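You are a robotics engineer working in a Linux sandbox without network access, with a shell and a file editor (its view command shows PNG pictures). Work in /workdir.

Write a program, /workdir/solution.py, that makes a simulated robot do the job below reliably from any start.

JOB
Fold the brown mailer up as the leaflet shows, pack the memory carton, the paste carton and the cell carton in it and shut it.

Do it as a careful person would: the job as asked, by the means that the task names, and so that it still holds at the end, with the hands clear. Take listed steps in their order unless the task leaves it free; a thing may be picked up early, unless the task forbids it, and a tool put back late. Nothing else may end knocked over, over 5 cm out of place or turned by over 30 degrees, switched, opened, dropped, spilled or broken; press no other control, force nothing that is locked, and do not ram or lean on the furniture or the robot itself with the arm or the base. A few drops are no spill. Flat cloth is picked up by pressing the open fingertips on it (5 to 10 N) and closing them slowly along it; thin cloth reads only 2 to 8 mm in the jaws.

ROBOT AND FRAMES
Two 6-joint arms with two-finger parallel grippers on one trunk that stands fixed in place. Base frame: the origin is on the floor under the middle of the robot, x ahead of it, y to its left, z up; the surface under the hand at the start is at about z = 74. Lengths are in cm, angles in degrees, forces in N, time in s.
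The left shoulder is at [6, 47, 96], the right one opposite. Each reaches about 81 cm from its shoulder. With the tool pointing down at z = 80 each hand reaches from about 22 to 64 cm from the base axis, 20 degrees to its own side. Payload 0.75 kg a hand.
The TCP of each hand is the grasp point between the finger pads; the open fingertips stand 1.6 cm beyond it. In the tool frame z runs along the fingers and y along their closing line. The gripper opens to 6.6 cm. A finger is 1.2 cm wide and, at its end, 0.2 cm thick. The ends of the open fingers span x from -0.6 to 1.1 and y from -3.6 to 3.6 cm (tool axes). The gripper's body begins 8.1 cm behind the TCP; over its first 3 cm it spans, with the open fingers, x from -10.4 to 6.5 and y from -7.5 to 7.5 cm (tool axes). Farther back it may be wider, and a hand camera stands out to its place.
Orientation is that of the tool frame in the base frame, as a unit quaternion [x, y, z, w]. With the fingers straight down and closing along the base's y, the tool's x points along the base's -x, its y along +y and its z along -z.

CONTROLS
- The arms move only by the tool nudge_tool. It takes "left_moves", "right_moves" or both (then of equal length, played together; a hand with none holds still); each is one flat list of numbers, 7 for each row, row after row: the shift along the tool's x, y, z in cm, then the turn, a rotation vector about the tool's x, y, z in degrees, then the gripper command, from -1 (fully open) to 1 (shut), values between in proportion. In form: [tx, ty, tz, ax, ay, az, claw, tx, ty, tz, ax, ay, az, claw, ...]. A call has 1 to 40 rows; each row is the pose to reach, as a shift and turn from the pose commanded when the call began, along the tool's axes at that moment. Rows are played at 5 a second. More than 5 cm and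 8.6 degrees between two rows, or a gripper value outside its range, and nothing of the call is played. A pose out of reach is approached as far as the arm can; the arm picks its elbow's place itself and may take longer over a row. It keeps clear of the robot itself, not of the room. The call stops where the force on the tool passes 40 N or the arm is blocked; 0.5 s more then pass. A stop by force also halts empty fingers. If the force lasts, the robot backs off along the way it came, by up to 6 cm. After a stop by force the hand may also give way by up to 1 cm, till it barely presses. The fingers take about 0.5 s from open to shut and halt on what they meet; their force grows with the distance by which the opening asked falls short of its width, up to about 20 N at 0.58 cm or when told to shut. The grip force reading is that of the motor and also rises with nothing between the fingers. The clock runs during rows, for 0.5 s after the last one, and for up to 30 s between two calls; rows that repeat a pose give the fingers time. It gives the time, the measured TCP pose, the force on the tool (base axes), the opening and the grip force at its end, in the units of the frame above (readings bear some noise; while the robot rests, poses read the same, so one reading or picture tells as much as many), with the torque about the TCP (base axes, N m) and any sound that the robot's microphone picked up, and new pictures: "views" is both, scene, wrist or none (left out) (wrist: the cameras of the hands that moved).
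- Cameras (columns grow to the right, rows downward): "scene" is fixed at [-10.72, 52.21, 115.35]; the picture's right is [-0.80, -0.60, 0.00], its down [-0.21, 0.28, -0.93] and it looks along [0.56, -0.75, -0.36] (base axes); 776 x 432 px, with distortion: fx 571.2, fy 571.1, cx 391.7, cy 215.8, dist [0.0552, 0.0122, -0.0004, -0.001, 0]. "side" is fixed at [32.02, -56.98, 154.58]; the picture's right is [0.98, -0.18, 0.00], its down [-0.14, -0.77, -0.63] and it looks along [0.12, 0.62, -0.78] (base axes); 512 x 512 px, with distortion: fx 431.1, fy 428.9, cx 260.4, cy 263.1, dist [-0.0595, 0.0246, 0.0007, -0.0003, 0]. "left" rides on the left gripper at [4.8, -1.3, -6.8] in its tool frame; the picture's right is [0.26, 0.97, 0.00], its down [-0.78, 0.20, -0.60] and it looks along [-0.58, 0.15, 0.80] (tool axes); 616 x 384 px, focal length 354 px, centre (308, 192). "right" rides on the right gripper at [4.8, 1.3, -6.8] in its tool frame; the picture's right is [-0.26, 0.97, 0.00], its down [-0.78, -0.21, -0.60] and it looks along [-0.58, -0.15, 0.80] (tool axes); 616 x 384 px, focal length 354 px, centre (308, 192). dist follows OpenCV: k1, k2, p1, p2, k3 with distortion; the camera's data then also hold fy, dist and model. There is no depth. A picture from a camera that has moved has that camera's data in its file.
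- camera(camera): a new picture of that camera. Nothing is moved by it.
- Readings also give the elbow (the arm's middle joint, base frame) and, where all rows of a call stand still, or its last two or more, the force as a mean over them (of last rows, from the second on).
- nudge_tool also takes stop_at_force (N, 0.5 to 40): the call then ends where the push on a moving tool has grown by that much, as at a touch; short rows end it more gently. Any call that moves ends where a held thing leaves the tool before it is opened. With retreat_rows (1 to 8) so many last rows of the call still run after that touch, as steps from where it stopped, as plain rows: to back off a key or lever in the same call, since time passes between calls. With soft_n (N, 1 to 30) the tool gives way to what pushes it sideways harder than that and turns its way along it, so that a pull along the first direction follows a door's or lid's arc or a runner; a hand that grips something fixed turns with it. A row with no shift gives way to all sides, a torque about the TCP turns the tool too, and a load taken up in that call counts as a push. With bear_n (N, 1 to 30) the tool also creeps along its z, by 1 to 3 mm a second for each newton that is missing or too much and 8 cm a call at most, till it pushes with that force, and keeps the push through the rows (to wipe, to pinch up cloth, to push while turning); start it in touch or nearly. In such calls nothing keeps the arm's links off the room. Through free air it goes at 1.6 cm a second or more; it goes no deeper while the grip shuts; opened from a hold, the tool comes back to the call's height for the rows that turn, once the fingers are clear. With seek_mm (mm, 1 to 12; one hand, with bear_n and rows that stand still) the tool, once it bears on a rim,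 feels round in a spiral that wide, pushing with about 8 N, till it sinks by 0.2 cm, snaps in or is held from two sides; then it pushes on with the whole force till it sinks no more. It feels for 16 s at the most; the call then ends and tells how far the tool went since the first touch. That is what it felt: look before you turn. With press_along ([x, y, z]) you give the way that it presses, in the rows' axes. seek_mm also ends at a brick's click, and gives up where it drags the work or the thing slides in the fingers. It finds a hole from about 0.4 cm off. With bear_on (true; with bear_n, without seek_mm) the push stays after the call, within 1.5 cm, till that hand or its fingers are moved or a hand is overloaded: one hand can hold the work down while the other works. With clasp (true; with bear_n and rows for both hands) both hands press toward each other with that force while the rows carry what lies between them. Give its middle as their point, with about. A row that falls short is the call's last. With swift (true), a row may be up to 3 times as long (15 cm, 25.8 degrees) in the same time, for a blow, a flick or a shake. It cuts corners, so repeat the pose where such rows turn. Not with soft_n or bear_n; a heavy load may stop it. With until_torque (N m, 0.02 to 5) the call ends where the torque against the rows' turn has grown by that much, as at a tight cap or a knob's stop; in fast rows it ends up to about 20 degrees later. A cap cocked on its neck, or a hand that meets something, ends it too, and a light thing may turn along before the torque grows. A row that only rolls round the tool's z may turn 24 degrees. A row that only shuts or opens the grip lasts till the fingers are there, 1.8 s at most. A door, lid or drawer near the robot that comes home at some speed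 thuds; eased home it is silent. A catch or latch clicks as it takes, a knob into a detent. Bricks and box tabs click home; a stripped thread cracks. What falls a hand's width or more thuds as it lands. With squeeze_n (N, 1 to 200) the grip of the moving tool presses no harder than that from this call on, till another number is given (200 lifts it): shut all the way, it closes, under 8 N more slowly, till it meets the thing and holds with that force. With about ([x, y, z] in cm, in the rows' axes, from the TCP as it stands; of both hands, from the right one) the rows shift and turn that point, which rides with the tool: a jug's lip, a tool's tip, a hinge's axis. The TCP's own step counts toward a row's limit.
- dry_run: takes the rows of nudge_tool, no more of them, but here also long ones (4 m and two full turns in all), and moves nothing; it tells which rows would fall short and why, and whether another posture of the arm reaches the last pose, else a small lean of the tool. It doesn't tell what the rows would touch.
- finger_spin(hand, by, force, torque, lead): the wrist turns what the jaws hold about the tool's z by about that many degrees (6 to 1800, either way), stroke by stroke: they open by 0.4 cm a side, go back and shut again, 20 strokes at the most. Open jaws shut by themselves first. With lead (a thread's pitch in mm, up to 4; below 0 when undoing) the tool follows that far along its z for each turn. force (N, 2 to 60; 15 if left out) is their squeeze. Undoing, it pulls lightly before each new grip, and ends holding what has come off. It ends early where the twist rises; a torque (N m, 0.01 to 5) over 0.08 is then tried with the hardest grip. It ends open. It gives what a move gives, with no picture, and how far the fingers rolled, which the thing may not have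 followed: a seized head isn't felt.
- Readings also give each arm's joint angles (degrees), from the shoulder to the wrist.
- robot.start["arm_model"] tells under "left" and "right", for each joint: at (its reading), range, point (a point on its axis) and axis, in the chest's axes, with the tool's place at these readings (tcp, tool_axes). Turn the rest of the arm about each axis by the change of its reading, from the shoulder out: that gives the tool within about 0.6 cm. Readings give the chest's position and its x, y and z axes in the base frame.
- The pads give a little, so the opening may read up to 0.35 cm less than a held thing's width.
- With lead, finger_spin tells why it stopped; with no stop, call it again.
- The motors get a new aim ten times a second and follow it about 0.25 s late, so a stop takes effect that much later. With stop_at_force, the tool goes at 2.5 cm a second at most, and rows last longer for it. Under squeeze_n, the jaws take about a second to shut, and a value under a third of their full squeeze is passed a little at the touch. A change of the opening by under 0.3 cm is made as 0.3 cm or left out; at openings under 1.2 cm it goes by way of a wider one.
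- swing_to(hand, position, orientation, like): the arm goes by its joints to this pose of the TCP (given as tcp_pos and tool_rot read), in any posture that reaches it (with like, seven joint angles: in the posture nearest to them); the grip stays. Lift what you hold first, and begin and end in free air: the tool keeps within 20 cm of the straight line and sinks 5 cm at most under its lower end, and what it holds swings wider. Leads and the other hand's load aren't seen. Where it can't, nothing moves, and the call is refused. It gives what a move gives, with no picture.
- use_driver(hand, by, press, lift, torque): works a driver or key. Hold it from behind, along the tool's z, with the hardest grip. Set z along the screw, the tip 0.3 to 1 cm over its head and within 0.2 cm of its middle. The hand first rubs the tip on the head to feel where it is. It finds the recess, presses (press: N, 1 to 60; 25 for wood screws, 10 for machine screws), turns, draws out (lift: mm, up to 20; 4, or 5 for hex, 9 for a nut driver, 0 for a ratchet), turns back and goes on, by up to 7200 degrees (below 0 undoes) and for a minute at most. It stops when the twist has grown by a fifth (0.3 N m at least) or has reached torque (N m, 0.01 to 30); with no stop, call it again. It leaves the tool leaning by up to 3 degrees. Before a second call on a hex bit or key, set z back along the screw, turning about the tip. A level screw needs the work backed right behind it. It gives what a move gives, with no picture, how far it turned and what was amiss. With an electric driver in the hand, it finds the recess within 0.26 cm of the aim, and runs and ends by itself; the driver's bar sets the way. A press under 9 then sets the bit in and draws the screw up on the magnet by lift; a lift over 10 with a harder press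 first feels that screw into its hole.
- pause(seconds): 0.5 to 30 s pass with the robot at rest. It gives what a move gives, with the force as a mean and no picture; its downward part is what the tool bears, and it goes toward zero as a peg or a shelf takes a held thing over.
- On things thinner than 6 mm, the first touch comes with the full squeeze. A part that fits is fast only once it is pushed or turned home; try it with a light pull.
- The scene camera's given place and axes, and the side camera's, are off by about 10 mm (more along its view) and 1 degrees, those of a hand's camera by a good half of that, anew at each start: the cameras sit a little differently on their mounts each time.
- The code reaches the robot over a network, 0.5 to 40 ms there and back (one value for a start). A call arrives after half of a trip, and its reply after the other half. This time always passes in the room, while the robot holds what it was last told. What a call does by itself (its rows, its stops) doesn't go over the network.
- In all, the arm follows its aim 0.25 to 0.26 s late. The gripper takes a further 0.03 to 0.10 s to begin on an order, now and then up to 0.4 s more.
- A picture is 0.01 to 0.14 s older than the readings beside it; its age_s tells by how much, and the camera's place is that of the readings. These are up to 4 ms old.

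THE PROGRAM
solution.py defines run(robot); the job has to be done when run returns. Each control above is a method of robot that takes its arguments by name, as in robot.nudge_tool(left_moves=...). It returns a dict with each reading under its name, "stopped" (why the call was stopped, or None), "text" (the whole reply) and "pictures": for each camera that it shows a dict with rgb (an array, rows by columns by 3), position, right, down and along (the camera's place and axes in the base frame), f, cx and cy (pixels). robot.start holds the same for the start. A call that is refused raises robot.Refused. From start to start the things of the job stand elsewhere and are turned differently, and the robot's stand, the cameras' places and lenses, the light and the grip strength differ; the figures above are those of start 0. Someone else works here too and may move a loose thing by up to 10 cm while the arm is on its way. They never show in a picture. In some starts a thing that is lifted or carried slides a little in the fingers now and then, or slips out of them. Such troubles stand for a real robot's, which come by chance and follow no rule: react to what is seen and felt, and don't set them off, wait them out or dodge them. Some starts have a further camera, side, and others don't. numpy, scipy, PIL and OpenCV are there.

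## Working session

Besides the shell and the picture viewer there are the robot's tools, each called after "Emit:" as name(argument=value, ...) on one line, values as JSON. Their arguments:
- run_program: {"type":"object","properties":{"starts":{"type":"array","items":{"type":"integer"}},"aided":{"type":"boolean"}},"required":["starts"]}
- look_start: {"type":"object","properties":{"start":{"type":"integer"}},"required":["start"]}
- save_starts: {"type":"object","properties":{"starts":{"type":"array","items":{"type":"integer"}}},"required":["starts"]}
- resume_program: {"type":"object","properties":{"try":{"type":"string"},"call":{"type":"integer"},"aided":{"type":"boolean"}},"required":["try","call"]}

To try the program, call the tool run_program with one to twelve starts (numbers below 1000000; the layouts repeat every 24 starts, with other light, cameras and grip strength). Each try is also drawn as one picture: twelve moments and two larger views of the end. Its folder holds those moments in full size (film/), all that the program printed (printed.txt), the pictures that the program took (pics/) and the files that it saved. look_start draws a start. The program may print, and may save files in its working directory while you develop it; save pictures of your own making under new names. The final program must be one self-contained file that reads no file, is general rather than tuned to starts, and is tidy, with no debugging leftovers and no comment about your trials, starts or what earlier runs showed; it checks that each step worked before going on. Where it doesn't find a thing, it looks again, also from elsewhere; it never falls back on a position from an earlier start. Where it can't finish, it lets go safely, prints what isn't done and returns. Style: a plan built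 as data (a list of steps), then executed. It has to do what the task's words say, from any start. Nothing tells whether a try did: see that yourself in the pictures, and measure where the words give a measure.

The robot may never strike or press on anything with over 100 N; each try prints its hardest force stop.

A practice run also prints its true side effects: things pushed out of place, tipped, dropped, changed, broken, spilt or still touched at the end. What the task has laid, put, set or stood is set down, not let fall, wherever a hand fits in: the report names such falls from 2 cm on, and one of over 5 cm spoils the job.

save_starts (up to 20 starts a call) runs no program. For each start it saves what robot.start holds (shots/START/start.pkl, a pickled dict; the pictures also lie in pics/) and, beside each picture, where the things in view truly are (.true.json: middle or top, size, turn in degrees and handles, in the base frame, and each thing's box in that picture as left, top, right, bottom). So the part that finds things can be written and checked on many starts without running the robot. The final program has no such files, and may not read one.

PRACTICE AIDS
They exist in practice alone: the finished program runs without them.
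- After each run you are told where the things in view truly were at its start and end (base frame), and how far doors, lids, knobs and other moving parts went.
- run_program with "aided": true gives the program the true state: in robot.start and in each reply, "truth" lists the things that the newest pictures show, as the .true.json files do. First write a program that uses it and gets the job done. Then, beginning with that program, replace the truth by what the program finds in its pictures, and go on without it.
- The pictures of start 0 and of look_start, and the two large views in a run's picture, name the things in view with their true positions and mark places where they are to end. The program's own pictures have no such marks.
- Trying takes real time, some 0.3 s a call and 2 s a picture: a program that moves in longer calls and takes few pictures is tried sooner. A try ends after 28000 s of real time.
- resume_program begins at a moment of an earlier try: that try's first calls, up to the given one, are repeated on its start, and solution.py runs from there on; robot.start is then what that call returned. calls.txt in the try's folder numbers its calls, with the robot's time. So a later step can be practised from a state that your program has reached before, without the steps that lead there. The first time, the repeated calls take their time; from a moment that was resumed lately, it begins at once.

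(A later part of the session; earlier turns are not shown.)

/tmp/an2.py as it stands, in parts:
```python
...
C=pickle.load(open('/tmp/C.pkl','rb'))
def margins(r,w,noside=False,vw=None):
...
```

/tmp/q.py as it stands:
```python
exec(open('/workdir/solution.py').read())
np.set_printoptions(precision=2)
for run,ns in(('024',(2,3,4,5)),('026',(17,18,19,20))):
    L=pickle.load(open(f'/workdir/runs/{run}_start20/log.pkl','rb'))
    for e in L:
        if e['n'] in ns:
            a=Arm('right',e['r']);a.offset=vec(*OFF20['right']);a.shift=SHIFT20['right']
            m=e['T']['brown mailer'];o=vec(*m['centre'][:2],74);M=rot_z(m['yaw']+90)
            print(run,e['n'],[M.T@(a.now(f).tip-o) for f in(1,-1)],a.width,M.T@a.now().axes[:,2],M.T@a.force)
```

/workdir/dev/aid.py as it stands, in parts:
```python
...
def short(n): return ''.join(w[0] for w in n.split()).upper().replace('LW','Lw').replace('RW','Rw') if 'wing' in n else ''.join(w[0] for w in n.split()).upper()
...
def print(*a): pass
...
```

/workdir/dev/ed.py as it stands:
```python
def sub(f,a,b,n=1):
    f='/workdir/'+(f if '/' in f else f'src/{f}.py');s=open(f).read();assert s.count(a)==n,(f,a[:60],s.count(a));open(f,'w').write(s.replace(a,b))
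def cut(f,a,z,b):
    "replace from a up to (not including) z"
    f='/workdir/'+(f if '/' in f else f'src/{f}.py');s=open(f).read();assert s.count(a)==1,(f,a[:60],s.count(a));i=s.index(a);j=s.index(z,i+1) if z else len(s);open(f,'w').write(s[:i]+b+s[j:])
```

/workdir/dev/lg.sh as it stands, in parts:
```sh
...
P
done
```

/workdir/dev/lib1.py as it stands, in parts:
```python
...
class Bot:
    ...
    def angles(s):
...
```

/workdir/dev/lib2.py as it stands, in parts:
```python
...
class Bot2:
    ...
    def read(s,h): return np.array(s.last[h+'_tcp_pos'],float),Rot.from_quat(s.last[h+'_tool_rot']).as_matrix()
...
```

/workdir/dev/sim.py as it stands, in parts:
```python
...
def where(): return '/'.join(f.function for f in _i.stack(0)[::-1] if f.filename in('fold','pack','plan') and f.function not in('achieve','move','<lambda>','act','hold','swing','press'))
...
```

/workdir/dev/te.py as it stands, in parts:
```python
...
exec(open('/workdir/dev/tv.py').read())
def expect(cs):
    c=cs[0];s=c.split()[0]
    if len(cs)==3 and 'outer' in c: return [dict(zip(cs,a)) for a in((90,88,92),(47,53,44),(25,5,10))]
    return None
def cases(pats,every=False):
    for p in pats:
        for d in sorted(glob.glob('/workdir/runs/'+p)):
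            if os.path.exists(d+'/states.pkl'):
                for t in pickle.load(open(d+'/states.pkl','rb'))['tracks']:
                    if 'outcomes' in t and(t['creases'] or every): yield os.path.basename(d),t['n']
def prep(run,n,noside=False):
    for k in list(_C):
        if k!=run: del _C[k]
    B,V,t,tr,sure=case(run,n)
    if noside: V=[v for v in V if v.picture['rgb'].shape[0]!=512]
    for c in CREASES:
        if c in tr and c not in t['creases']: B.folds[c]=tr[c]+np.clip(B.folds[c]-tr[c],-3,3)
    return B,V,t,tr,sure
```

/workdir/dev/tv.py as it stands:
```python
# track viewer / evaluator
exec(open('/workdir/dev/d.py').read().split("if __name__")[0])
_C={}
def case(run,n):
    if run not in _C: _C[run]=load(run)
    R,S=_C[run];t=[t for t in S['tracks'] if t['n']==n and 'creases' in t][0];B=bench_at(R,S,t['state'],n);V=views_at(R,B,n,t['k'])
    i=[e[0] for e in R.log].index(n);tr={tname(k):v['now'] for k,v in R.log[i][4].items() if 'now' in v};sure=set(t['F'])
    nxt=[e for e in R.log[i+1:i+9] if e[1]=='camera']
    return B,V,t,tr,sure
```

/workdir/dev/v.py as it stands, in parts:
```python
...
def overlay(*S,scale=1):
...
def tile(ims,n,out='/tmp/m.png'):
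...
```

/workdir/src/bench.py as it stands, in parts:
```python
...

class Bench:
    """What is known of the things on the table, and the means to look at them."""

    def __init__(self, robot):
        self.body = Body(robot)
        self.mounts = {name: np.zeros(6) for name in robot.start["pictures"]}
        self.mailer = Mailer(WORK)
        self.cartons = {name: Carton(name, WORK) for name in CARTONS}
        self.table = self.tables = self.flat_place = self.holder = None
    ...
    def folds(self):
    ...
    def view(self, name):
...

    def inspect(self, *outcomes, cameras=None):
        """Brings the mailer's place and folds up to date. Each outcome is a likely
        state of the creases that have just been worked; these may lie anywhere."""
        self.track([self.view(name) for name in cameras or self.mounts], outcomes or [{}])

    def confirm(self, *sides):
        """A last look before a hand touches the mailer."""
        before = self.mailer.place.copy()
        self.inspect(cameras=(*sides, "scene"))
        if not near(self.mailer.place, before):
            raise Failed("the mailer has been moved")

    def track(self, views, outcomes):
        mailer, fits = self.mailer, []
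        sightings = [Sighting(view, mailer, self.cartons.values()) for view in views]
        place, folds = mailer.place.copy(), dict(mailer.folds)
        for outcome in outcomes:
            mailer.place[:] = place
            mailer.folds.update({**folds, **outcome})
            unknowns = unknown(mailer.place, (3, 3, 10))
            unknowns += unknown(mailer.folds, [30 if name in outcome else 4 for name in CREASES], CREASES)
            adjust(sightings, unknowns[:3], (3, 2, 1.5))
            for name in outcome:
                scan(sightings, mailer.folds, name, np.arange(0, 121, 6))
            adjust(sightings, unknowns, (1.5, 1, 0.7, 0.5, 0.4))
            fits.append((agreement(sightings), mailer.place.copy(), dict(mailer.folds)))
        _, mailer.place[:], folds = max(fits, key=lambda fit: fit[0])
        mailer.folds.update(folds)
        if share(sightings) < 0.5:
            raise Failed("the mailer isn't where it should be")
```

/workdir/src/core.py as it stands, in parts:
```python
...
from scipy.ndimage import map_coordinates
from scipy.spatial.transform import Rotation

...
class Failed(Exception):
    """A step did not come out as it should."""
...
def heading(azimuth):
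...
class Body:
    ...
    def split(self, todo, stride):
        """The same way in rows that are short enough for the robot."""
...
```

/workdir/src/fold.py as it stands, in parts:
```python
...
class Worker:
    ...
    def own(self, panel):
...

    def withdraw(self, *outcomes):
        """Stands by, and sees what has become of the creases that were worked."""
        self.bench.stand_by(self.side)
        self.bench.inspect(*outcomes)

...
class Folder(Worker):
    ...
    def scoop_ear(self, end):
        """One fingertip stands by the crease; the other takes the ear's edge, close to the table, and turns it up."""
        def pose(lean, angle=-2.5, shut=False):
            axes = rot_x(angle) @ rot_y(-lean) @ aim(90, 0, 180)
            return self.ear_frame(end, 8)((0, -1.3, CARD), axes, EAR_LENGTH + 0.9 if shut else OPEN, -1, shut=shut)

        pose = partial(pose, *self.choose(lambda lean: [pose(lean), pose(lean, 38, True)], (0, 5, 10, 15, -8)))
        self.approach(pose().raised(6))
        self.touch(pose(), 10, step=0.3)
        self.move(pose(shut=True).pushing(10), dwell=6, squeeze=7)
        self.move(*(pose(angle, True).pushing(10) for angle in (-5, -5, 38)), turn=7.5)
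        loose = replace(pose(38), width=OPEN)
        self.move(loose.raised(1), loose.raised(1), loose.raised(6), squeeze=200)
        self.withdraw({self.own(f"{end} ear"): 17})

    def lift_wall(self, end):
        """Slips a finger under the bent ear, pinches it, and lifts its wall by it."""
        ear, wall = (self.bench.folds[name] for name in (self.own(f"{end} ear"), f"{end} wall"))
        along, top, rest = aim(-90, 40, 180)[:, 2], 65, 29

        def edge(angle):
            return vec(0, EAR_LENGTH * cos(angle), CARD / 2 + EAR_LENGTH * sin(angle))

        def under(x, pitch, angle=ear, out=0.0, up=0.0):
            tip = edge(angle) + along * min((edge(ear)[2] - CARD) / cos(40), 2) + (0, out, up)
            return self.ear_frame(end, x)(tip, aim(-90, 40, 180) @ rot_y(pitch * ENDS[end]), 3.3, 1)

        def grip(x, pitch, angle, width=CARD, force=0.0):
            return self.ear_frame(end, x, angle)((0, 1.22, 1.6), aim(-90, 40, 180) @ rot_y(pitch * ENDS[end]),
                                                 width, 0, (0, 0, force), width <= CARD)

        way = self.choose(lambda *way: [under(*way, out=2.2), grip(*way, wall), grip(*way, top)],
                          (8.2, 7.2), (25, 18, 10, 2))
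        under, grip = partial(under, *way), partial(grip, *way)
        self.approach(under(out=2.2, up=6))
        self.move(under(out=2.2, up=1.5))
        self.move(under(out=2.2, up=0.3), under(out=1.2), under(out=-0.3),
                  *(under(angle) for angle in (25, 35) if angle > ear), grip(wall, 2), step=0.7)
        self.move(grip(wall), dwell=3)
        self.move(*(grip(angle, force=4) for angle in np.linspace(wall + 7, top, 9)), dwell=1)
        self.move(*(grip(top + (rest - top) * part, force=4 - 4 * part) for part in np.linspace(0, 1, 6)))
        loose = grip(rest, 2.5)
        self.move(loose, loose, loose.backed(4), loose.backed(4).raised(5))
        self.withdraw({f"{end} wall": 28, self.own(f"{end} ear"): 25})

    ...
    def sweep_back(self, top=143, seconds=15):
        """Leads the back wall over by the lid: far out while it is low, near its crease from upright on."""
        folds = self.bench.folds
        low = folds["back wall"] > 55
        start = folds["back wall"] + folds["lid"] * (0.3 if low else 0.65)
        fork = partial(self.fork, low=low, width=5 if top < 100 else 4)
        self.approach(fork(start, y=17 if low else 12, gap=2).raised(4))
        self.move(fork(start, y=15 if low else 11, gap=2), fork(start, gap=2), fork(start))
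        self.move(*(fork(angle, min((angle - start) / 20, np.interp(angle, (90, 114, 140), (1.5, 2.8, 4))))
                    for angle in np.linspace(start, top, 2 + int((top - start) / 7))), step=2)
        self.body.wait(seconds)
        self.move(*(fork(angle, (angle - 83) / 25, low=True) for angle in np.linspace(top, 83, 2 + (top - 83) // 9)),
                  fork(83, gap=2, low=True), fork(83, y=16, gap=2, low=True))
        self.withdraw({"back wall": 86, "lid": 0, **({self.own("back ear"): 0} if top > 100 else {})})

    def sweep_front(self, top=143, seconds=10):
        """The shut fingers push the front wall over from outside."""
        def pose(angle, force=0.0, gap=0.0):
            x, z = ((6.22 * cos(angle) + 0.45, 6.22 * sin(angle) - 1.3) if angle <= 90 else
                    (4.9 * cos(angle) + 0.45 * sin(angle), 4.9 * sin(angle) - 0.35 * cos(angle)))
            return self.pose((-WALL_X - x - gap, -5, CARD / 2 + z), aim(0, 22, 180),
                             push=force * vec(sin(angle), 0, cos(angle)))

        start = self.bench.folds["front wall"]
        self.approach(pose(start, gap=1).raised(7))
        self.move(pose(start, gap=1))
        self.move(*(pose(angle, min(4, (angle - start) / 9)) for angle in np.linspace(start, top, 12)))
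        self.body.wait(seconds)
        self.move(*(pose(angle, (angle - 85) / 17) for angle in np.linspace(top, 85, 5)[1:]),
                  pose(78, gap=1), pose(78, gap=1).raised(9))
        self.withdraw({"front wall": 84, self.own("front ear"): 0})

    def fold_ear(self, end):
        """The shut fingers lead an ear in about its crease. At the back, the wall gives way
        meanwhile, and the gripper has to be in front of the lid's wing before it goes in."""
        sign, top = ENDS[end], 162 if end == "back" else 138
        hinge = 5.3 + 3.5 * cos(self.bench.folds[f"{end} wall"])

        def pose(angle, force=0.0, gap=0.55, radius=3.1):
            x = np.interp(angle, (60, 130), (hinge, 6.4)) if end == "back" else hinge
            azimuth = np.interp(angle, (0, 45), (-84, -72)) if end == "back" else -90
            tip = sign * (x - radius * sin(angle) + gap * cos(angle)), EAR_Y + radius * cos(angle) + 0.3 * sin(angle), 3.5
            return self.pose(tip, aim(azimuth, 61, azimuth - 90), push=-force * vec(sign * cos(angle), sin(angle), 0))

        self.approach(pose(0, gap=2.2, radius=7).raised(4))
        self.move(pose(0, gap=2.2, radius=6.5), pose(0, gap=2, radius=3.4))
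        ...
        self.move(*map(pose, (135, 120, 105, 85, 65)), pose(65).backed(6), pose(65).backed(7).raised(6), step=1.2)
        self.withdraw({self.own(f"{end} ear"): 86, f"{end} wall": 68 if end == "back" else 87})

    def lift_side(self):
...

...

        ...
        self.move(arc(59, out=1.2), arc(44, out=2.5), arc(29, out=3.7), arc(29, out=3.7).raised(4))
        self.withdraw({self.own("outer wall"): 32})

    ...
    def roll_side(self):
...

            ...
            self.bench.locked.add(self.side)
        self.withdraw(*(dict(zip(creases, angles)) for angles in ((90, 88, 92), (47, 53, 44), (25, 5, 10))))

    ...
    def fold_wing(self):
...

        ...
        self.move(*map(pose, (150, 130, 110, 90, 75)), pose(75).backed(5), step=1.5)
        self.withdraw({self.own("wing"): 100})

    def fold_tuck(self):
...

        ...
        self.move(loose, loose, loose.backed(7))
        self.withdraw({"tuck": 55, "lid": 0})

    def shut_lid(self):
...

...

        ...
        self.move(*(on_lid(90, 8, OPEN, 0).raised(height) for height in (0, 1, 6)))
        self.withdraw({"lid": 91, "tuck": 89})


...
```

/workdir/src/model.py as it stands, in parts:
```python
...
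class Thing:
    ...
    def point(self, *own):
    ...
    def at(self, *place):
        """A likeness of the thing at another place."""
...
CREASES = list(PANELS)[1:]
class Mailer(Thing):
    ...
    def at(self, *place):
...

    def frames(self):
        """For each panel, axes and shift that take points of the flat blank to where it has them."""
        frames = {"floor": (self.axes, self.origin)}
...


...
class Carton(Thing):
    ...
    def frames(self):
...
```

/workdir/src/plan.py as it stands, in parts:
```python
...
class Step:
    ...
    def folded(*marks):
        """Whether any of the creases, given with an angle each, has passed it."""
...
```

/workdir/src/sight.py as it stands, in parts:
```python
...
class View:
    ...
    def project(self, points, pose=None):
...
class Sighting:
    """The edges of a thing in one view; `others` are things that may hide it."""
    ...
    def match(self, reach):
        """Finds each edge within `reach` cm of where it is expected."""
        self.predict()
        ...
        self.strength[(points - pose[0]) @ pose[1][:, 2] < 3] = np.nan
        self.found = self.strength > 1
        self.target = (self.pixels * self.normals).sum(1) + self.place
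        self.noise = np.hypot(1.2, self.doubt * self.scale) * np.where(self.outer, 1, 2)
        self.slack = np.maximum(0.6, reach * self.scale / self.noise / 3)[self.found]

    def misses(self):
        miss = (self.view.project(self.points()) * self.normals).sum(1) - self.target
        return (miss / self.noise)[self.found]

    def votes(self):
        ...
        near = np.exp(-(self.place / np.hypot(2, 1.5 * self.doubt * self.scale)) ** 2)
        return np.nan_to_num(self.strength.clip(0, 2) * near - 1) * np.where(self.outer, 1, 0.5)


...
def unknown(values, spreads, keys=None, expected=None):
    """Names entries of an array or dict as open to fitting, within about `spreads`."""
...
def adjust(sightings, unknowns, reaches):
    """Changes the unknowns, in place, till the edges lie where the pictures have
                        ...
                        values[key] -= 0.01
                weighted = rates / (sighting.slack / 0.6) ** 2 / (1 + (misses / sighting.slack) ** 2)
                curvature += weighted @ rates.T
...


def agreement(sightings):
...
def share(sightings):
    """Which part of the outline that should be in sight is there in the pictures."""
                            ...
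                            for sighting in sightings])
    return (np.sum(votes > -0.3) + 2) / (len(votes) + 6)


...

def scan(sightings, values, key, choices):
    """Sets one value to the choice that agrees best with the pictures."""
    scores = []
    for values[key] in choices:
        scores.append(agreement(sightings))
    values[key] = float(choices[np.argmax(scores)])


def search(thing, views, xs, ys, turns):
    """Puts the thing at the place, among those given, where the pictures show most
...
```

```bash
cd /workdir && cat > /tmp/an3.py <<'E'
exec(open('/tmp/an2.py').read().split("if __name__")[0])
np.set_printoptions(precision=0,suppress=True,linewidth=220)
w=np.array([1,-1,1,-1,0])
M=margins(4,w,True)
for m in M[:14]: print(round(m[0],1),*m[1:])
print([round(m[0]) for m in M[::8]])
for m in M[:5]:
    for a,c,A,X,cams,e in C[4]:
        if (a,c)==m[1:3]:
            print(a,c,A[0],e)
            for i,n in enumerate(cams):
                s=X[:,i]@w
                if np.ptp(s)>1: print(' ',n.ljust(6),(s-s[0]).round().astype(int)[1:].tolist(),'area',np.ptp(X[:,i,4]).round())
E
python3 /tmp/an3.py
```

```text
-2.1 ('066_start22', 306) right front ear -2.7 12.0
-1.8 ('066_start0', 455) left wall top 85.8 72.0
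-1.4 ('066_start9', 421) left wall top 83.4 66.0
-0.2 ('066_start0', 415) right wall top 82.7 42.0
1.4 ('066_start9', 381) right wall top 86.8 72.0
2.0 ('066_start9', 240) right front ear -2.7 12.0
2.0 ('066_start9', 606) tuck 94.0 120.0
3.9 ('066_start9', 592) tuck 57.5 120.0
4.0 ('066_start9', 296) left front ear 98.8 84.0
4.0 ('066_start9', 175) right front ear 25.6 12.0
4.2 ('066_start0', 231) right front ear 24.8 6.0
4.3 ('066_start0', 343) left front ear 97.0 78.0
5.6 ('066_start7', 155) right front ear 18.2 96.0
5.7 ('066_start7', 334) left front ear 100.9 0.0
[-2, 4, 7, 13, 16, 21, 23, 26, 34, 44, 58, 69, 107]
('066_start22', 306) right front ear -2.7 0
  scene  [-1, -1, 0, 1, 0, -2, -3, -3, -2, -4, -4, -5, -5, -6, -6, -7, -7, -7, -7, -6, -5] area 1.0
  right  [0, 1, 2, -2, -6, -5, -7, -7, -7, -7, -8, -9, -8, -9, -9, -9, -11, -11, -12, -11, -10] area 0.0
  side   [0, -3, -3, -3, -4, -4, -3, -3, -5, -7, -8, -8, -7, -7, -8, -7, -7, -6, -5, -4, -4] area 0.0
('066_start0', 455) left wall top 85.8 88
  scene  [-9, -9, -10, -7, -7, -4, 2, 2, 2, 2, 2, 2, 2, 2, 0, 0, 0, -6, -15, -17, -21] area 4.0
  right  [0, 0, 0, 0, 0, -2, -2, -1, -1, -1, 0, -1, 0, 0, 0, 0, 0, 0, 0, 0, 0] area 0.0
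  left   [-12, -25, -26, -26, -28, -28, -9, -1, -1, -1, -1, 0, 0, 0, 0, -1, -12, -32, -39, -43, -49] area 10.0
  side   [0, 0, 0, 0, 0, 0, -1, 0, 0, 0, -1, -1, 0, 0, 0, 1, 1, 1, 1, 1, 1] area 1.0
('066_start9', 421) left wall top 83.4 88
  scene  [0, 1, -2, -2, -3, 0, 2, 2, 2, 2, 2, 2, 1, 1, 0, -2, -2, -12, -18, -20, -24] area 5.0
  left   [-17, -26, -26, -26, -27, -26, -5, 1, 0, 1, 1, 1, 1, 1, 0, -3, -23, -40, -40, -42, -47] area 14.0
  side   [-1, -1, -1, -1, 0, -1, 0, 0, 0, 0, 0, 0, 0, 0, 0, 0, 0, 0, 0, -1, -1] area 0.0
('066_start0', 415) right wall top 82.7 88
  scene  [-1, -1, -1, 0, -1, -1, 0, 0, 0, 0, 0, 0, 0, 0, 0, 0, 0, 0, 0, -1, -1] area 0.0
  right  [-17, -28, -30, -28, -27, -25, 2, 2, 2, 2, 2, 2, 1, 1, 0, -1, -29, -40, -38, -39, -43] area 15.0
  left   [-1, -1, -2, -4, -4, -6, -6, 0, -2, -3, -2, -2, -2, 0, 0, -1, -1, -1, -1, -1, -1] area 0.0
  side   [-3, -3, -3, -3, -3, -2, -2, -1, 0, 0, 0, 0, 0, 0, 0, 0, 0, 0, 0, 0, 0] area 0.0
('066_start9', 381) right wall top 86.8 88
  scene  [-2, -2, -2, -2, -1, -1, -1, 0, 0, 0, 0, 0, 0, 0, 0, 0, 0, 0, 0, 0, 0] area 0.0
  right  [-14, -26, -27, -26, -27, -27, -9, -6, -1, -1, -1, 0, 0, 0, 0, 0, -4, -32, -34, -38, -44] area 13.0
  left   [0, 0, 0, 0, 0, -2, -2, -4, -5, -4, -3, -3, -2, -2, 0, 0, 0, 0, 0, 0, 0] area 0.0
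  side   [-4, -4, -3, -4, -3, -3, -3, -2, -2, -2, -1, -1, 0, 0, 0, 0, -1, -5, -7, -9, -10] area 6.0
```

```bash
cd /workdir && cat > /tmp/e.py <<'E'
exec(open('/workdir/dev/ed.py').read())
cut('sight',"        self.found = self.strength > 1\n","    def misses(self)",'''        self.found = self.strength > 1
        self.target = (self.pixels * self.normals).sum(1) + self.place
        self.weight = 1 / np.exp(-cdist(self.pixels, self.pixels, "sqeuclidean") / 16).sum(1)
        self.noise = np.hypot(1.2, self.doubt * self.scale) * np.where(self.outer, 1, 2)
        self.slack = np.maximum(0.6, reach * self.scale / self.noise / 3)[self.found]

''')
sub('sight','''        """Finds each edge within `reach` cm of where it is expected."""''','''        """Finds each edge within `reach` cm of where it is expected. Points that
        crowd together in the picture share their weight."""''')
sub('sight',"* near - 1) * np.where(self.outer, 1, 0.5)","* near - 1) * self.weight")
sub('sight',"weighted = rates / (sighting.slack / 0.6) ** 2 / (1 + (misses / sighting.slack) ** 2)",
 "weighted = rates * sighting.weight[sighting.found] * 0.36 / (sighting.slack ** 2 + misses ** 2)")
sub('sight',"np.sum(votes > -0.3)","np.sum(votes > 0)")
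cut('sight',"def scan(","def search(",'''def scan(sightings, values, key, choices):
    """Sets one value to the choice that agrees best with the pictures; in doubt it stays about as it is."""
    expected, scores = values[key], []
    for values[key] in choices:
        scores.append(agreement(sightings) - min(abs(values[key] - expected) / 7, 4))
    values[key] = float(choices[np.argmax(scores)])


''')
sub('core',"from scipy.spatial.transform","from scipy.spatial.distance import cdist\nfrom scipy.spatial.transform")
cut('bench',"    def track(self",None,'''    def track(self, views, outcomes):
        mailer, before = self.mailer, self.mailer.folded({})
        sightings = [Sighting(view, mailer, self.cartons.values()) for view in views]
        fits = [self.fit_mailer(sightings, before, outcome) for outcome in outcomes]
        if max(fit[1] for fit in fits) < 0.7:
            steps, moved = np.arange(-14, 14.1, 2), before.folded(outcomes[0])
            search(moved, views, before.place[0] + steps, before.place[1] + steps, before.place[2] + 5 * steps)
            fits += [self.fit_mailer(sightings, before.at(*moved.place), outcome) for outcome in outcomes]
        _, seen, best = max(fits, key=lambda fit: fit[0])
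        mailer.become(best if seen > 0.5 else before)
        if seen <= 0.5:
            raise Failed("the mailer isn't where it should be")

    def fit_mailer(self, sightings, start, outcome):
        """Gives how well the best fit agrees with the pictures, which part of its outline they show, and the fit."""
        mailer = self.mailer
        mailer.become(start.folded(outcome))
        place = unknown(mailer.place, (3, 3, 10))
        adjust(sightings, place, (3, 2, 1.5, 1))
        for name in outcome:
            scan(sightings, mailer.folds, name, mailer.folds[name] % 6 + np.arange(-6, 121, 6))
        loose = [name for name in CREASES if name in outcome or mailer.folds[name] and not self.fixed(name)]
        creases = unknown(mailer.folds, [8 if name in outcome else 3 for name in loose], loose)
        adjust(sightings, place + creases, (1, 0.7, 0.5, 0.4))
        return agreement(sightings), share(sightings), mailer.folded({})

    def fixed(self, crease):
        """Whether the crease is part of a side wall that has been locked."""
        side, panel = (crease + " ").split(" ", 1)
        return side in self.locked and "wing" not in panel
''')
sub('model',"    def frames(self):\n        \"\"\"For each panel","    def become(self, other):\n        self.place[:] = other.place\n        self.folds.update(other.folds)\n\n    def frames(self):\n        \"\"\"For each panel")
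E
python3 /tmp/e.py
cat >> dev/te.py <<'E'
def ev(a):
    B,V,t,tr,sure=prep(*a,'-s' in sys.argv);m=B.mailer;t0=time.process_time();o=''
    for c in CREASES:
        if abs(tr.get(c,0))<5 and c not in t['creases'] and c not in('lid',): m.folds[c]=0
    if '-m' in sys.argv:
        r=np.random.default_rng(a[1]);m.place[:3]+=(*heading(r.uniform(0,360))[:2]*r.uniform(3,10),r.uniform(-25,25))
    try: B.track(V,t['outcomes'])
    except Failed as e: o='FAILED'
    sh=share([Sighting(v,m,B.cartons.values()) for v in V])
    E={c:(tr[c],m.folds[c]-tr[c]) for c in CREASES if c in sure};d=m.place[:3]-t['place'][:3]
    return a,t['creases'],E,d,sh,o,time.process_time()-t0
if __name__=='__main__' and sys.argv[0].endswith('te.py'):
    from multiprocessing import Pool
    C=list(cases([a for a in sys.argv[1:] if a[0]!='-'],'-a' in sys.argv))[::2 if '-m' in sys.argv else 1]
    with Pool(2) as P: D=P.map(ev,C,chunksize=6)
    for a,cs,E,d,sh,o,cpu in D:
        bad=[f"{short(c)}{'*'*(c in cs)}={v:.0f}({e:+.0f})" for c,(v,e) in E.items() if abs(e)>(6 if c in cs else 8)]
        if bad or o or sh<.72 or abs(d[:2]).max()>.4: print(a[0][:3],a[0][9:],a[1],*bad,d.round(1),f'sh{sh:.2f}',o)
    W=np.array([e for a,cs,E,*_ in D for c,(v,e) in E.items() if c in cs])
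    print(len(D),'rms worked',np.sqrt((W**2).mean()).round(1),'share',np.percentile([d[4] for d in D],(0,5,25,50)),'cpu',np.mean([d[6] for d in D]).round(1))
E
export OMP_NUM_THREADS=1; time python3 dev/te.py '066_*'; python3 dev/te.py -s '066_*'
```

```text
066 0 343 LFE*=97(-7) [-0.  0. -0.] sh0.83 
066 0 415 RWT*=83(+6) RIW*=97(-52) [-0.   0.1 -0.2] sh0.89 
066 0 455 LWT*=86(-9) [-0.  0. -0.] sh0.93 
066 20 180 BW*=91(+9) L*=26(-17) [0.  0.1 0.1] sh0.80 
066 22 340 BW*=86(+39) [-0.   0.2 -0.1] sh0.54 
066 22 351 BW*=86(+22) [ 0.   0.1 -0.1] sh0.57 
066 7 290 BW*=85(+25) [ 0.   0.1 -0.3] sh0.64 
066 9 421 LWT*=83(-24) LIW*=96(+14) [-0.  -0.  -0.1] sh0.96 
066 9 606 L*=85(+17) [-0.  0.  0.] sh0.96 
72 rms worked 8.1 share [0.54 0.77 0.83 0.89] cpu 3.5
066 0 343 LFE*=97(-7) [-0.   0.1 -0. ] sh0.94 
066 0 415 RIW*=97(-52) [-0.  0. -0.] sh0.89 
066 20 180 BW*=91(+12) L*=26(-25) [0.  0.1 0.1] sh0.73 
066 22 306 FW*=84(+11) [0.  0.2 0.1] sh0.88 
066 22 351 BW*=86(+22) [-0.   0.1 -0.2] sh0.53 
066 7 290 BW*=85(+25) [-0.   0.  -0.3] sh0.61 
066 9 240 FW*=85(+10) [-0.  -0.   0.1] sh0.84 
066 9 606 L*=85(+20) [-0. -0.  0.] sh0.97 
72 rms worked 7.2 share [0.53 0.8  0.86 0.9 ] cpu 3.1
real	2m20.275s
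user	4m20.307s
sys	0m0.920s
```

```bash
cd /workdir && cat > /tmp/a.py <<'E'
exec(open('/workdir/dev/te.py').read())
ims=[]
for run,n in(('066_start22',351),('066_start7',290),('066_start9',606)):
    B,V,t,tr,sure=prep(run,n);print({short(c):(round(v),c in sure) for c,v in tr.items() if abs(v)>4},t['outcomes'])
    B.track(V,t['outcomes']);print({short(c):round(v) for c,v in B.folds.items() if abs(v)>4})
    for v in V:
        s=Sighting(v,B.mailer,B.cartons.values());im=overlay(s);c=v.project(B.mailer.point(2,0,8)).clip(150,np.array(im.shape[1::-1])-150).astype(int)
        ims.append(cv2.resize(im[c[1]-150:c[1]+150,c[0]-150:c[0]+150],(450,450)))
tile(ims,4)
E
python3 /tmp/a.py
```

```text
{'BW': (86, True), 'FW': (91, True), 'LBE': (18, False)} ({'left back ear': 86, 'back wall': 68},)
{'FW': 91, 'BW': 107, 'LBE': 19, 'RBE': -4}
{'BW': (85, True), 'FW': (91, True), 'LBE': (17, False)} ({'left back ear': 86, 'back wall': 68},)
{'FW': 92, 'BW': 110, 'LBE': 18, 'RFE': -5, 'RBE': -6}
{'LIW': (97, True), 'LFE': (90, True), 'LWT': (82, True), 'ROW': (90, True), 'RWT': (85, True), 'RIW': (94, True), 'RFE': (89, False), 'LOW': (90, True), 'RBE': (90, True), 'FW': (90, True), 'BW': (91, True), 'Rw': (116, True), 'LBE': (89, False), 'L': (85, True), 'Lw': (99, True), 'T': (94, True)} ({'lid': 91, 'tuck': 89},)
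{'FW': 88, 'BW': 90, 'L': 102, 'T': 89, 'LFE': 92, 'LBE': 91, 'Lw': 97, 'LOW': 93, 'LWT': 79, 'LIW': 94, 'RFE': 92, 'RBE': 87, 'Rw': 113, 'ROW': 93, 'RWT': 88, 'RIW': 92}
```

View /tmp/m.png

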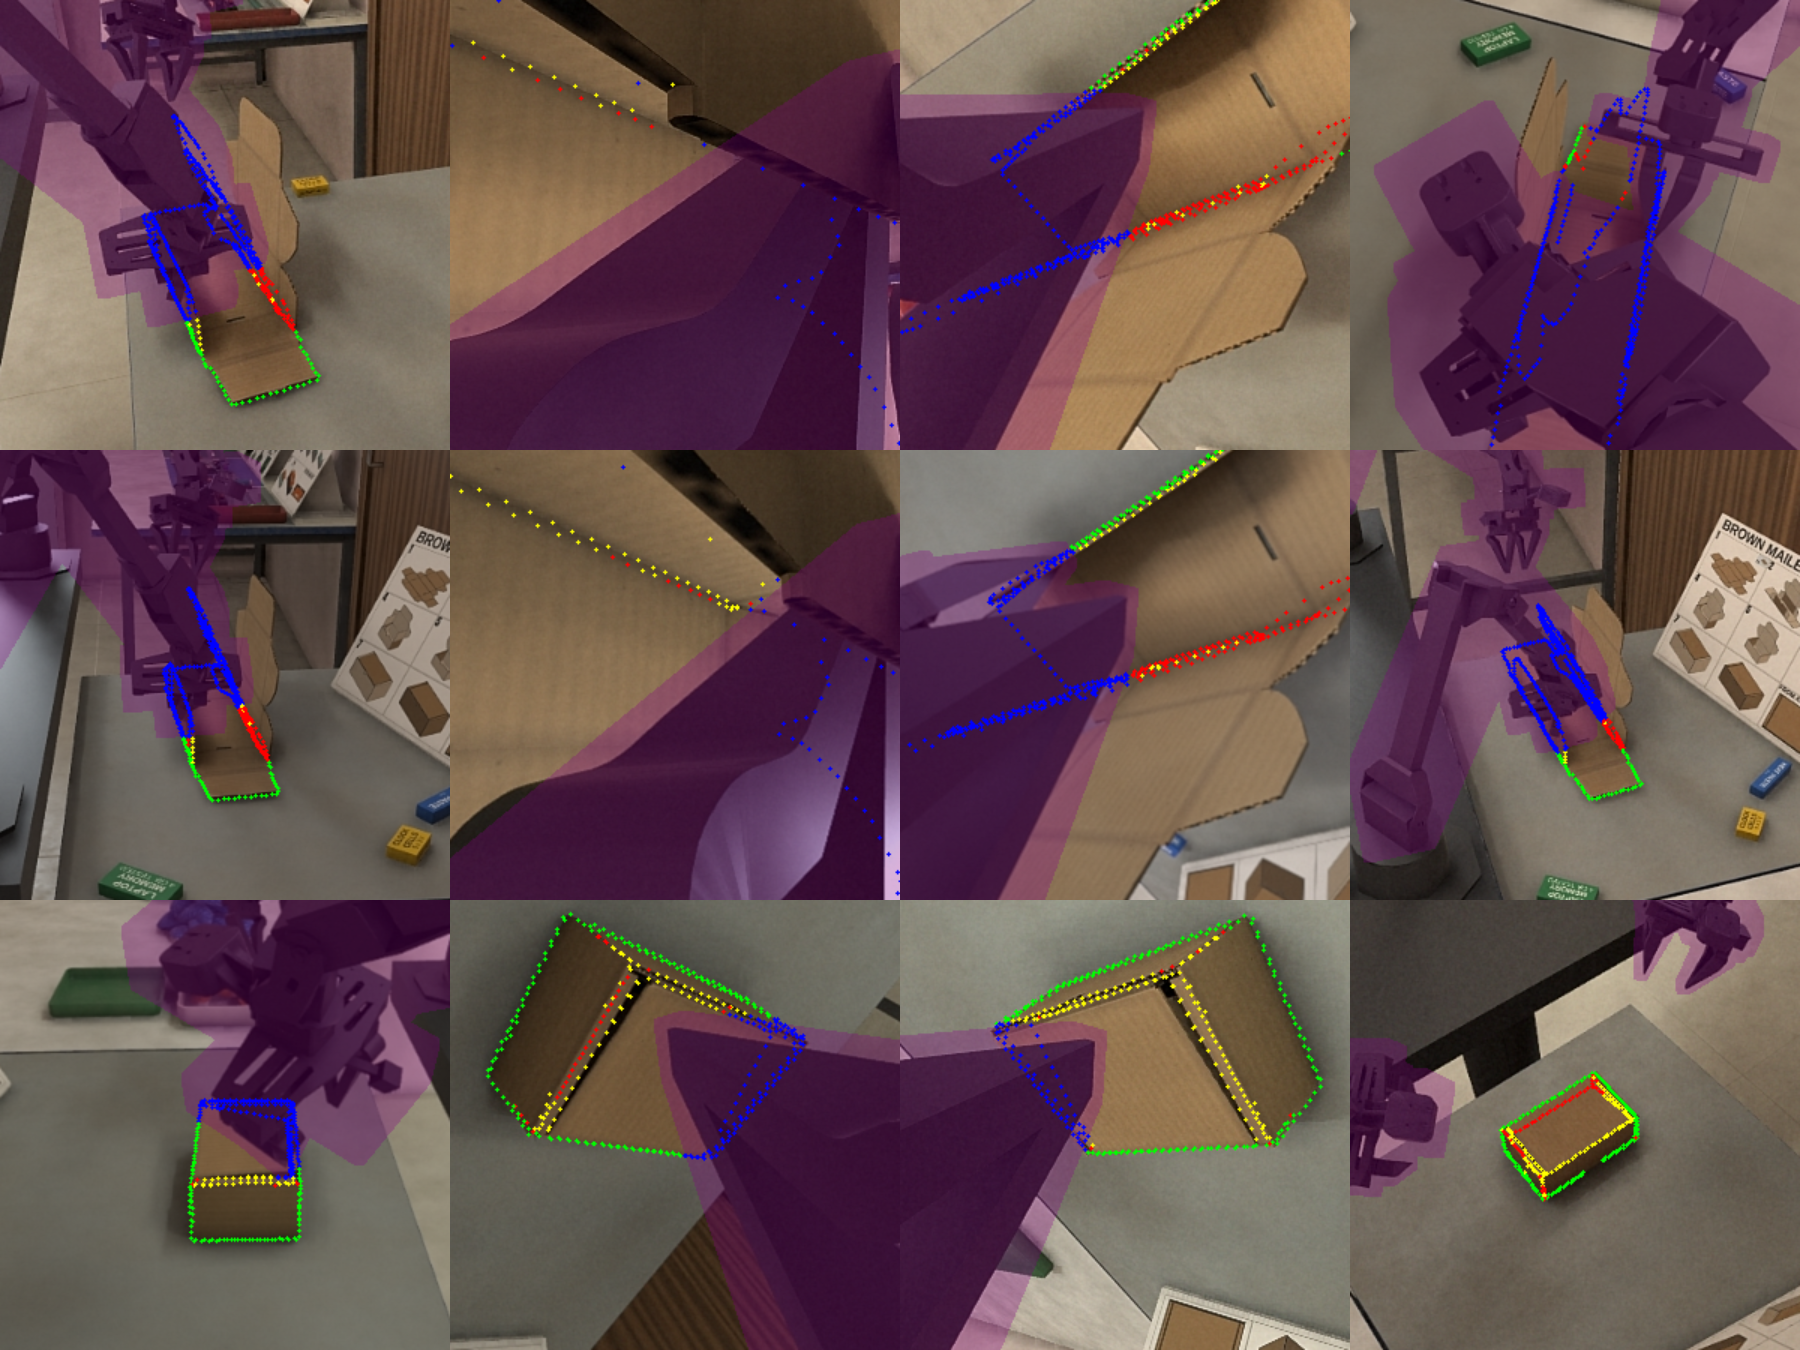

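```bash
cd /workdir && cat > /tmp/e.py <<'E'
exec(open('/workdir/dev/ed.py').read())
cut('sight',"def scan(","def search(","")
cut('bench',"    def track(self","    def fixed(",'''    def track(self, views, outcomes):
        mailer, before = self.mailer, self.mailer.folded({})
        sightings = [Sighting(view, mailer, self.cartons.values()) for view in views]
        fits = [self.fit_mailer(sightings, before, outcome) for outcome in outcomes]
        if max(fit[1] for fit in fits) < 0.7:
            steps, moved = np.arange(-14, 14.1, 2), before.folded(outcomes[0])
            search(moved, views, before.place[0] + steps, before.place[1] + steps, before.place[2] + 5 * steps)
            fits += [self.fit_mailer(sightings, before.at(*moved.place), outcome) for outcome in outcomes]
        _, seen, best = max(fits, key=lambda fit: fit[0] + 3 * (fit is fits[0]))
        mailer.become(best if seen > 0.5 else before)
        if seen <= 0.5:
            raise Failed("the mailer isn't where it should be")

    def fit_mailer(self, sightings, start, outcome):
        """Gives how well the fit agrees with the pictures, which part of its outline they show, and the fit."""
        mailer = self.mailer
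        mailer.become(start.folded(outcome))
        loose = [name for name in CREASES if name in outcome or mailer.folds[name] and not self.fixed(name)]
        unknowns = unknown(mailer.place, (3, 3, 10))
        unknowns += unknown(mailer.folds, [8 if name in outcome else 3 for name in loose], loose)
        adjust(sightings, unknowns, (3, 2, 1.5, 1, 0.7, 0.5, 0.4))
        mailer.folds["lid"] = min(mailer.folds["lid"], 92)
        return agreement(sightings), share(sightings), mailer.folded({})

''')
sub('bench',"class Bench:",'''def either(angles):
    """All states in which each crease named has one of its angles; the first is the likeliest."""
    return [dict(zip(angles, choice)) for choice in product(*angles.values())]


class Bench:''')
cut('bench',"    def inspect(self","    def confirm(",'''    def inspect(self, outcomes=({},), cameras=None):
        """Brings the mailer's place and folds up to date. Each outcome is a state
        in which the creases that have just been worked may be."""
        self.track([self.view(name) for name in cameras or self.mounts], outcomes)

''')
sub('fold',"def withdraw(self, *outcomes):","def withdraw(self, outcomes=({},)):")
sub('fold',"self.bench.inspect(*outcomes)","self.bench.inspect(outcomes)")
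sub('fold','self.withdraw({self.own(f"{end} ear"): 17})','self.withdraw(either({self.own(f"{end} ear"): (17, 0)}))')
sub('fold','self.withdraw({f"{end} wall": 28, self.own(f"{end} ear"): 25})','self.withdraw(either({f"{end} wall": (27, 14, 0), self.own(f"{end} ear"): (24, 5)}))')
sub('fold','self.withdraw({"back wall": 86, "lid": 0, **({self.own("back ear"): 0} if top > 100 else {})})',
 '''ears = {self.own("back ear"): (0,)} if top > 100 else {}
        self.withdraw(either({"back wall": (86, 72, 58, 43, 28), "lid": (0, 20), **ears}))''')
sub('fold','self.withdraw({"front wall": 84, self.own("front ear"): 0})','self.withdraw(either({"front wall": (84, 65, 46, 28), self.own("front ear"): (0,)}))')
sub('fold','self.withdraw({self.own(f"{end} ear"): 86, f"{end} wall": 68 if end == "back" else 87})',
 'self.withdraw(either({self.own(f"{end} ear"): (92, 65, 35, 5), f"{end} wall": (70, 85) if end == "back" else (88,)}))')
sub('fold','self.withdraw({self.own("outer wall"): 32})','self.withdraw(either({self.own("outer wall"): (32, 16, 0)}))')
sub('fold','self.withdraw(*(dict(zip(creases, angles)) for angles in ((90, 88, 92), (47, 53, 44), (25, 5, 10))))',
 'self.withdraw([dict(zip(creases, angles)) for angles in ((90, 85, 95), (70, 60, 70), (47, 53, 44), (40, 25, 20), (25, 5, 10))])')
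sub('fold','self.withdraw({self.own("wing"): 100})','self.withdraw(either({self.own("wing"): (98, 75, 50, 25, 0)}))')
sub('fold','self.withdraw({"tuck": 55, "lid": 0})','self.withdraw(either({"tuck": (55, 30, 5), "lid": (0, 15)}))')
sub('fold','self.withdraw({"lid": 91, "tuck": 89})','self.withdraw([{"lid": 90, "tuck": 89}, *either({"lid": (78, 62, 45, 28, 10), "tuck": (95, 60)})])')
cut('dev/te.py',"def expect(","def cases(",'''def expect(oc):
    cs=list(oc[0]);c=cs[0] if cs else ''
    if not cs or len(oc)>3 or len(oc)>1 and len(cs)!=3: return oc
    if len(cs)==3 and 'outer' in c: return [dict(zip(cs,a)) for a in((90,85,95),(70,60,70),(47,53,44),(40,25,20),(25,5,10))]
    if 'ear' in c: return either({c:(17,0)}) if len(cs)==1 else either({c:(92,65,35,5),cs[1]:(70,85) if 'back' in c else(88,)})
    if 'outer' in c: return either({c:(32,16,0)})
    if 'wing' in c: return either({c:(98,75,50,25,0)})
    if c=='tuck': return either({"tuck":(55,30,5),"lid":(0,15)})
    if c=='lid': return [{"lid":90,"tuck":89},*either({"lid":(78,62,45,28,10),"tuck":(95,60)})]
    if oc[0][c]==28: return either({c:(27,14,0),cs[1]:(24,5)})
    if c=='back wall': return either({c:(86,72,58,43,28),'lid':(0,20),**{e:(0,) for e in cs[2:]}})
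    return either({c:(84,65,46,28),cs[1]:(0,)})
''')
sub('dev/te.py',"    return B,V,t,tr,sure","    t=dict(t,outcomes=expect(t['outcomes']))\n    return B,V,t,tr,sure")
E
python3 /tmp/e.py; export OMP_NUM_THREADS=1; time python3 dev/te.py '066_*'; python3 dev/te.py -s '066_*'
```

```text
066 0 415 RWT*=83(-19) RIW*=97(-23) [-0.   0.1 -0.2] sh0.89 
72 rms worked 3.3 share [0.75 0.79 0.84 0.89] cpu 4.9
72 rms worked 1.8 share [0.79 0.82 0.86 0.9 ] cpu 3.9
real	3m15.495s
user	5m58.353s
sys	0m0.973s
```

```bash
cd /workdir && export OMP_NUM_THREADS=1; time python3 dev/te.py -a -m -s '066_*'
```

```text
066 0 253 BW*=86(-60) [  0.    7.4 -20.2] sh0.10 FAILED
066 0 332 BW*=64(+20) LBE*=85(-69) [ 5.3  6.2 -8. ] sh0.04 FAILED
066 0 348 [-0.1  1.  -0.6] sh0.74 
066 0 415 RWT*=83(-18) RIW*=97(-23) [-0.  0. -0.] sh0.88 
066 0 455 LWT*=86(-84) LIW*=94(-90) [ -8.    5.1 -25.8] sh0.01 FAILED
066 0 526 [ -2.1   2.8 -20. ] sh0.06 FAILED
066 0 572 [-3.7 -2.8 19. ] sh0.03 FAILED
066 0 618 [ -6.8  -1.5 -11.6] sh0.01 FAILED
066 9 421 LWT*=83(-21) LIW*=96(-24) [-0.  -0.  -0.1] sh0.97 
101 rms worked 21.1 share [0.01 0.1  0.86 0.92] cpu 3.3
real	3m5.211s
user	5m42.564s
sys	0m1.279s
```

```bash
cd /workdir && cat dev/clear.py dev/q.py; dev/lg.sh '066_start9' 240 300; python3 dev/d.py 066_start9 250 286
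```

```text
# offline clearance + drawing; exec after core/model
def _box(x,y,z,n=1.2):
    g=[np.linspace(a,b,max(2,int(abs(b-a)/n)+1)) for a,b in(x,y,z)];P=np.stack(np.meshgrid(*g,indexing='ij'),-1).reshape(-1,3)
    return P[np.any([(P[:,i]==g[i][0])|(P[:,i]==g[i][-1]) for i in range(3)],0)]
def gparts(side,h):
    parts={};w=h.width/2
    for s in(1,-1):
        for nm,Z in(('tip',np.arange(1.6,-.5,-.4)),('fin',np.arange(-.8,-8.1,-.6))):
            P=[]
            for z in Z:
                f=lambda v:np.interp(-z,[-1.6,2.09,5.5,8.1],v)
                for x in np.linspace(f([-.17,-1.49,-3,-3]),f([.8,1.59,3,3]),5):
                    for y in(f([0,0,0,0]),f([.26,1.74,2.6,2.8])): P.append((x,s*(w+y),z))
            parts[nm+'+-'[s<0]]=np.array(P)
    c=-1.3*SIDES[side]
    parts['rail']=_box((-3,3),(-7.5,7.5),(-10,-8.1));parts['body']=_box((-3.5,3.5),(-3.5,3.5),(-20,-8.1));parts['cube']=_box((3.5,6.4),(c-2.2,c+2.2),(-10,-6.8));parts['mount']=_box((-11,-3.5),(-3,3),(-14,-11))
    out={k:h.tcp+P@h.axes.T for k,P in parts.items()}
    q=inverse(side,h.tcp,h.axes)
    if q is not None:
        _,pts=forward(side,q,True);a,b=pts[3],pts[2];d=unit(b-a);u=unit(np.cross(d,[0,0,1]));v=np.cross(d,u)
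        out['arm']=np.array([a+d*t+3*(u*cos(k)+v*sin(k)) for t in range(-2,30,2) for k in range(0,360,45)])
    return out
def pdist(m,name,P):
    R,o=m.frame(name);L=(P-o)@R;poly=np.array(PANELS[name][3],float);a=poly;b=np.roll(poly,-1,0);e=b-a
    t=np.clip(((L[:,None,:2]-a)*e).sum(2)/(e*e).sum(1),0,1);d=np.linalg.norm(L[:,None,:2]-a-t[...,None]*e,axis=2).min(1)
    cr=e[:,0]*(L[:,None,1]-a[:,1])-e[:,1]*(L[:,None,0]-a[:,0]);ins=(cr>=-1e-9).all(1)|(cr<=1e-9).all(1);d[ins]=0
    z=L[:,2]-.15;D=np.hypot(d,z)-.15
    if ins.any() and z[ins].min()<-.15 and z[ins].max()>.15 and np.abs(z[ins]).min()<.45: return -min(-z[ins].min(),z[ins].max())-.15
    return D.min()
def clear(m,lim=1.,skip=(),**hands):
    out=[];G={s:gparts(s,h) for s,h in hands.items()}
    for s,g in G.items():
        for k,P in g.items():
            if not k.startswith('tip') and P[:,2].min()-74<lim: out.append((P[:,2].min()-74,s[0]+k,'table'))
            for n in PANELS:
                if k.startswith('tip') and n in skip: continue
                d=pdist(m,n,P)
                if d<(lim if k[:3] not in('tip','fin') else .3): out.append((d,s[0]+k,''.join(w[0] for w in n.split()).upper() if n not in('floor','tuck') and 'wing' not in n else n))
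    if len(G)==2:
        from scipy.spatial import cKDTree
        for k,P in G['left'].items():
            for j,Q_ in G['right'].items():
                d=cKDTree(P).query(Q_)[0].min()
                if d<2.5: out.append((d,'l'+k,'r'+j))
    return ' '.join(f'{a}/{b}:{d:.1f}' for d,a,b in sorted(out)[:6])
def draw(m,views=((200,30),(270,10),(180,89)),size=330,span=46,label='',**hands):
    ims=[]
    for az,el in views:
        f=-(heading(az+m.turn)*cos(el)+vec(0,0,sin(el)));r=unit(np.cross(f,[0,0,1]));d=np.cross(f,r);c=m.origin+vec(0,0,8);im=np.full((size,size,3),255,np.uint8)
        pr=lambda P:(np.c_[(P-c)@r,(P-c)@d]*size/span+size/2).astype(np.int32);it=[]
        for n in PANELS:
            P=m.outline(n);sh=.6+.4*abs(m.frame(n)[0][:,2]@unit(vec(.3,.5,.8)));it.append((((P-c)@f).mean(),pr(P),(90*sh,160*sh,220*sh)))
        for s,h in hands.items():
            g=gparts(s,h)
            for k in'+-': g['fin'+k]=np.vstack([g['fin'+k],g.pop('tip'+k)])
            for k,P in g.items(): it.append((((P-c)@f).mean(),cv2.convexHull(pr(P))[:,0],(200,120,90) if s=='left' else (110,170,110)))
        for _,p,col in sorted(it,key=lambda t:-t[0]):
            o=im.copy();cv2.fillPoly(o,[p],col);im=cv2.addWeighted(o,.7,im,.3,0);cv2.polylines(im,[p],True,(0,0,0))
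        cv2.putText(im,label,(3,14),0,.45,(0,0,200));ims.append(im)
    return np.hstack(ims)
for f in('src/core','src/model','dev/h','dev/ops','dev/clear'): exec(open(f'/workdir/{f}.py').read())
def Q(h,hand):
    q=inverse(h,hand.tcp,hand.axes);return None if q is None else q.round().astype(int)
ST=pickle.load(open('/workdir/shots/20/start.pkl','rb'));ARM={s:Arm(s,ST) for s in SIDES}
def E(h,*hands): return round(float(ARM[h].ease(hands)),1)
== 066_start9
#240 M[41.4,-10.1,3.0] e[-0.0,-0.1,-0.5] FW=85 RFE=-3
#240 hold M: #252 FW=88
#252 fold left back ear in: #263 M[40.9,-10.0,8.0] FW=91 BW=86 LBE=?(16)
#263 fold left back ear in: #274 BW=86 LBE=?(17) Lw=-10
#274 fold left back ear in: #285 BW=65 LBE=86(+3)
#285 fold left front ear in: #296 FW=89 LFE=99(-4)
#296 let go of M:
#298 bring M to its place:
#253 M41.6,-10.1,3 RFE=-3 RBE=-3 FW=88 BW=80 LBE=-10 Lw=-13 |l10 w0.0 [7.8,15.2,7.6] F[-7,6,5] 
#254 M41.6,-10.1,3 |l4 w0.0 [7.7,11.6,3.7] F[-8,7,5] 
#255 M41.3,-10.0,5,t3 FW=92 BW=97 LBE=20 |l6 w0.0 [4.5,10.6,3.5] F[11,-3,-8] 
#256 M41.7,-10.4,2 FW=89 BW=94 LBE=32 |l7 w0.0 [6.5,7.2,3.9] F[-9,13,7] 
#257 M41.7,-10.5,2 L=2 Lw=-15 
#258 M40.9,-10.0,8 FW=92 BW=86 LBE=16 L=-0 Lw=-12 |l17 w0.0 [3.1,15.3,12.9] F[6,-8,-7] 
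#259 M40.9,-10.0,8 |l17 w6.6 [1.5,23.5,16.8] [-3.3,19.6,19.3] F[1,-1,-6] 
#264 M40.9,-10.0,8 |l12 w0.0 [7.5,15.3,7.7] F[2,-1,3] 
#265 M40.9,-10.0,8 |l4 w0.0 [7.4,11.7,3.7] F[-6,6,5] 
#266 M40.9,-10.0,8,t5 FW=95 BW=95 LBE=34 |l6 w0.0 [3.7,10.8,3.6] F[11,-4,-9] 
#267 M41.5,-10.4,4,t2 FW=90 LBE=35 |l7 w0.0 [5.9,7.7,3.7] F[-7,12,6] 
#268 M41.5,-10.4,4,t1 
#269 M41.0,-10.1,7 BW=86 LBE=16 Lw=-10 |l17 w0.0 [0.5,15.9,13.0] F[5,-7,-6] 
#270 M41.0,-10.1,7 |l19 w6.6 [0.9,23.5,16.9] [-3.8,19.6,19.3] F[2,-2,-6] 
#275 M41.0,-10.1,7 |l12 w0.0 [7.3,15.3,7.5] F[0,1,3] 
#276 M41.0,-10.1,7 |l4 w0.0 [7.2,11.6,3.6] F[-6,6,5] 
#277 M41.0,-10.1,7 BW=93 LBE=72 |l6 w0.0 [1.6,9.8,3.4] F[6,-6,-9] 
#278 M41.1,-10.1,7 BW=51 LBE=146 |l7 w0.0 [5.4,5.8,3.8] F[-7,9,5] 
#279 M41.2,-10.2,6 
#280 M41.2,-10.2,6 BW=65 LBE=86 |l17 w0.0 [0.3,15.8,13.0] F[5,-7,-7] 
#281 M41.2,-10.2,6 |l19 w6.6 [0.3,23.7,16.8] [-4.3,19.7,19.3] F[1,-1,-6] 
#286 M41.2,-10.2,6 |l14 w0.0 [-7.7,15.4,7.7] F[2,-1,3] 
```

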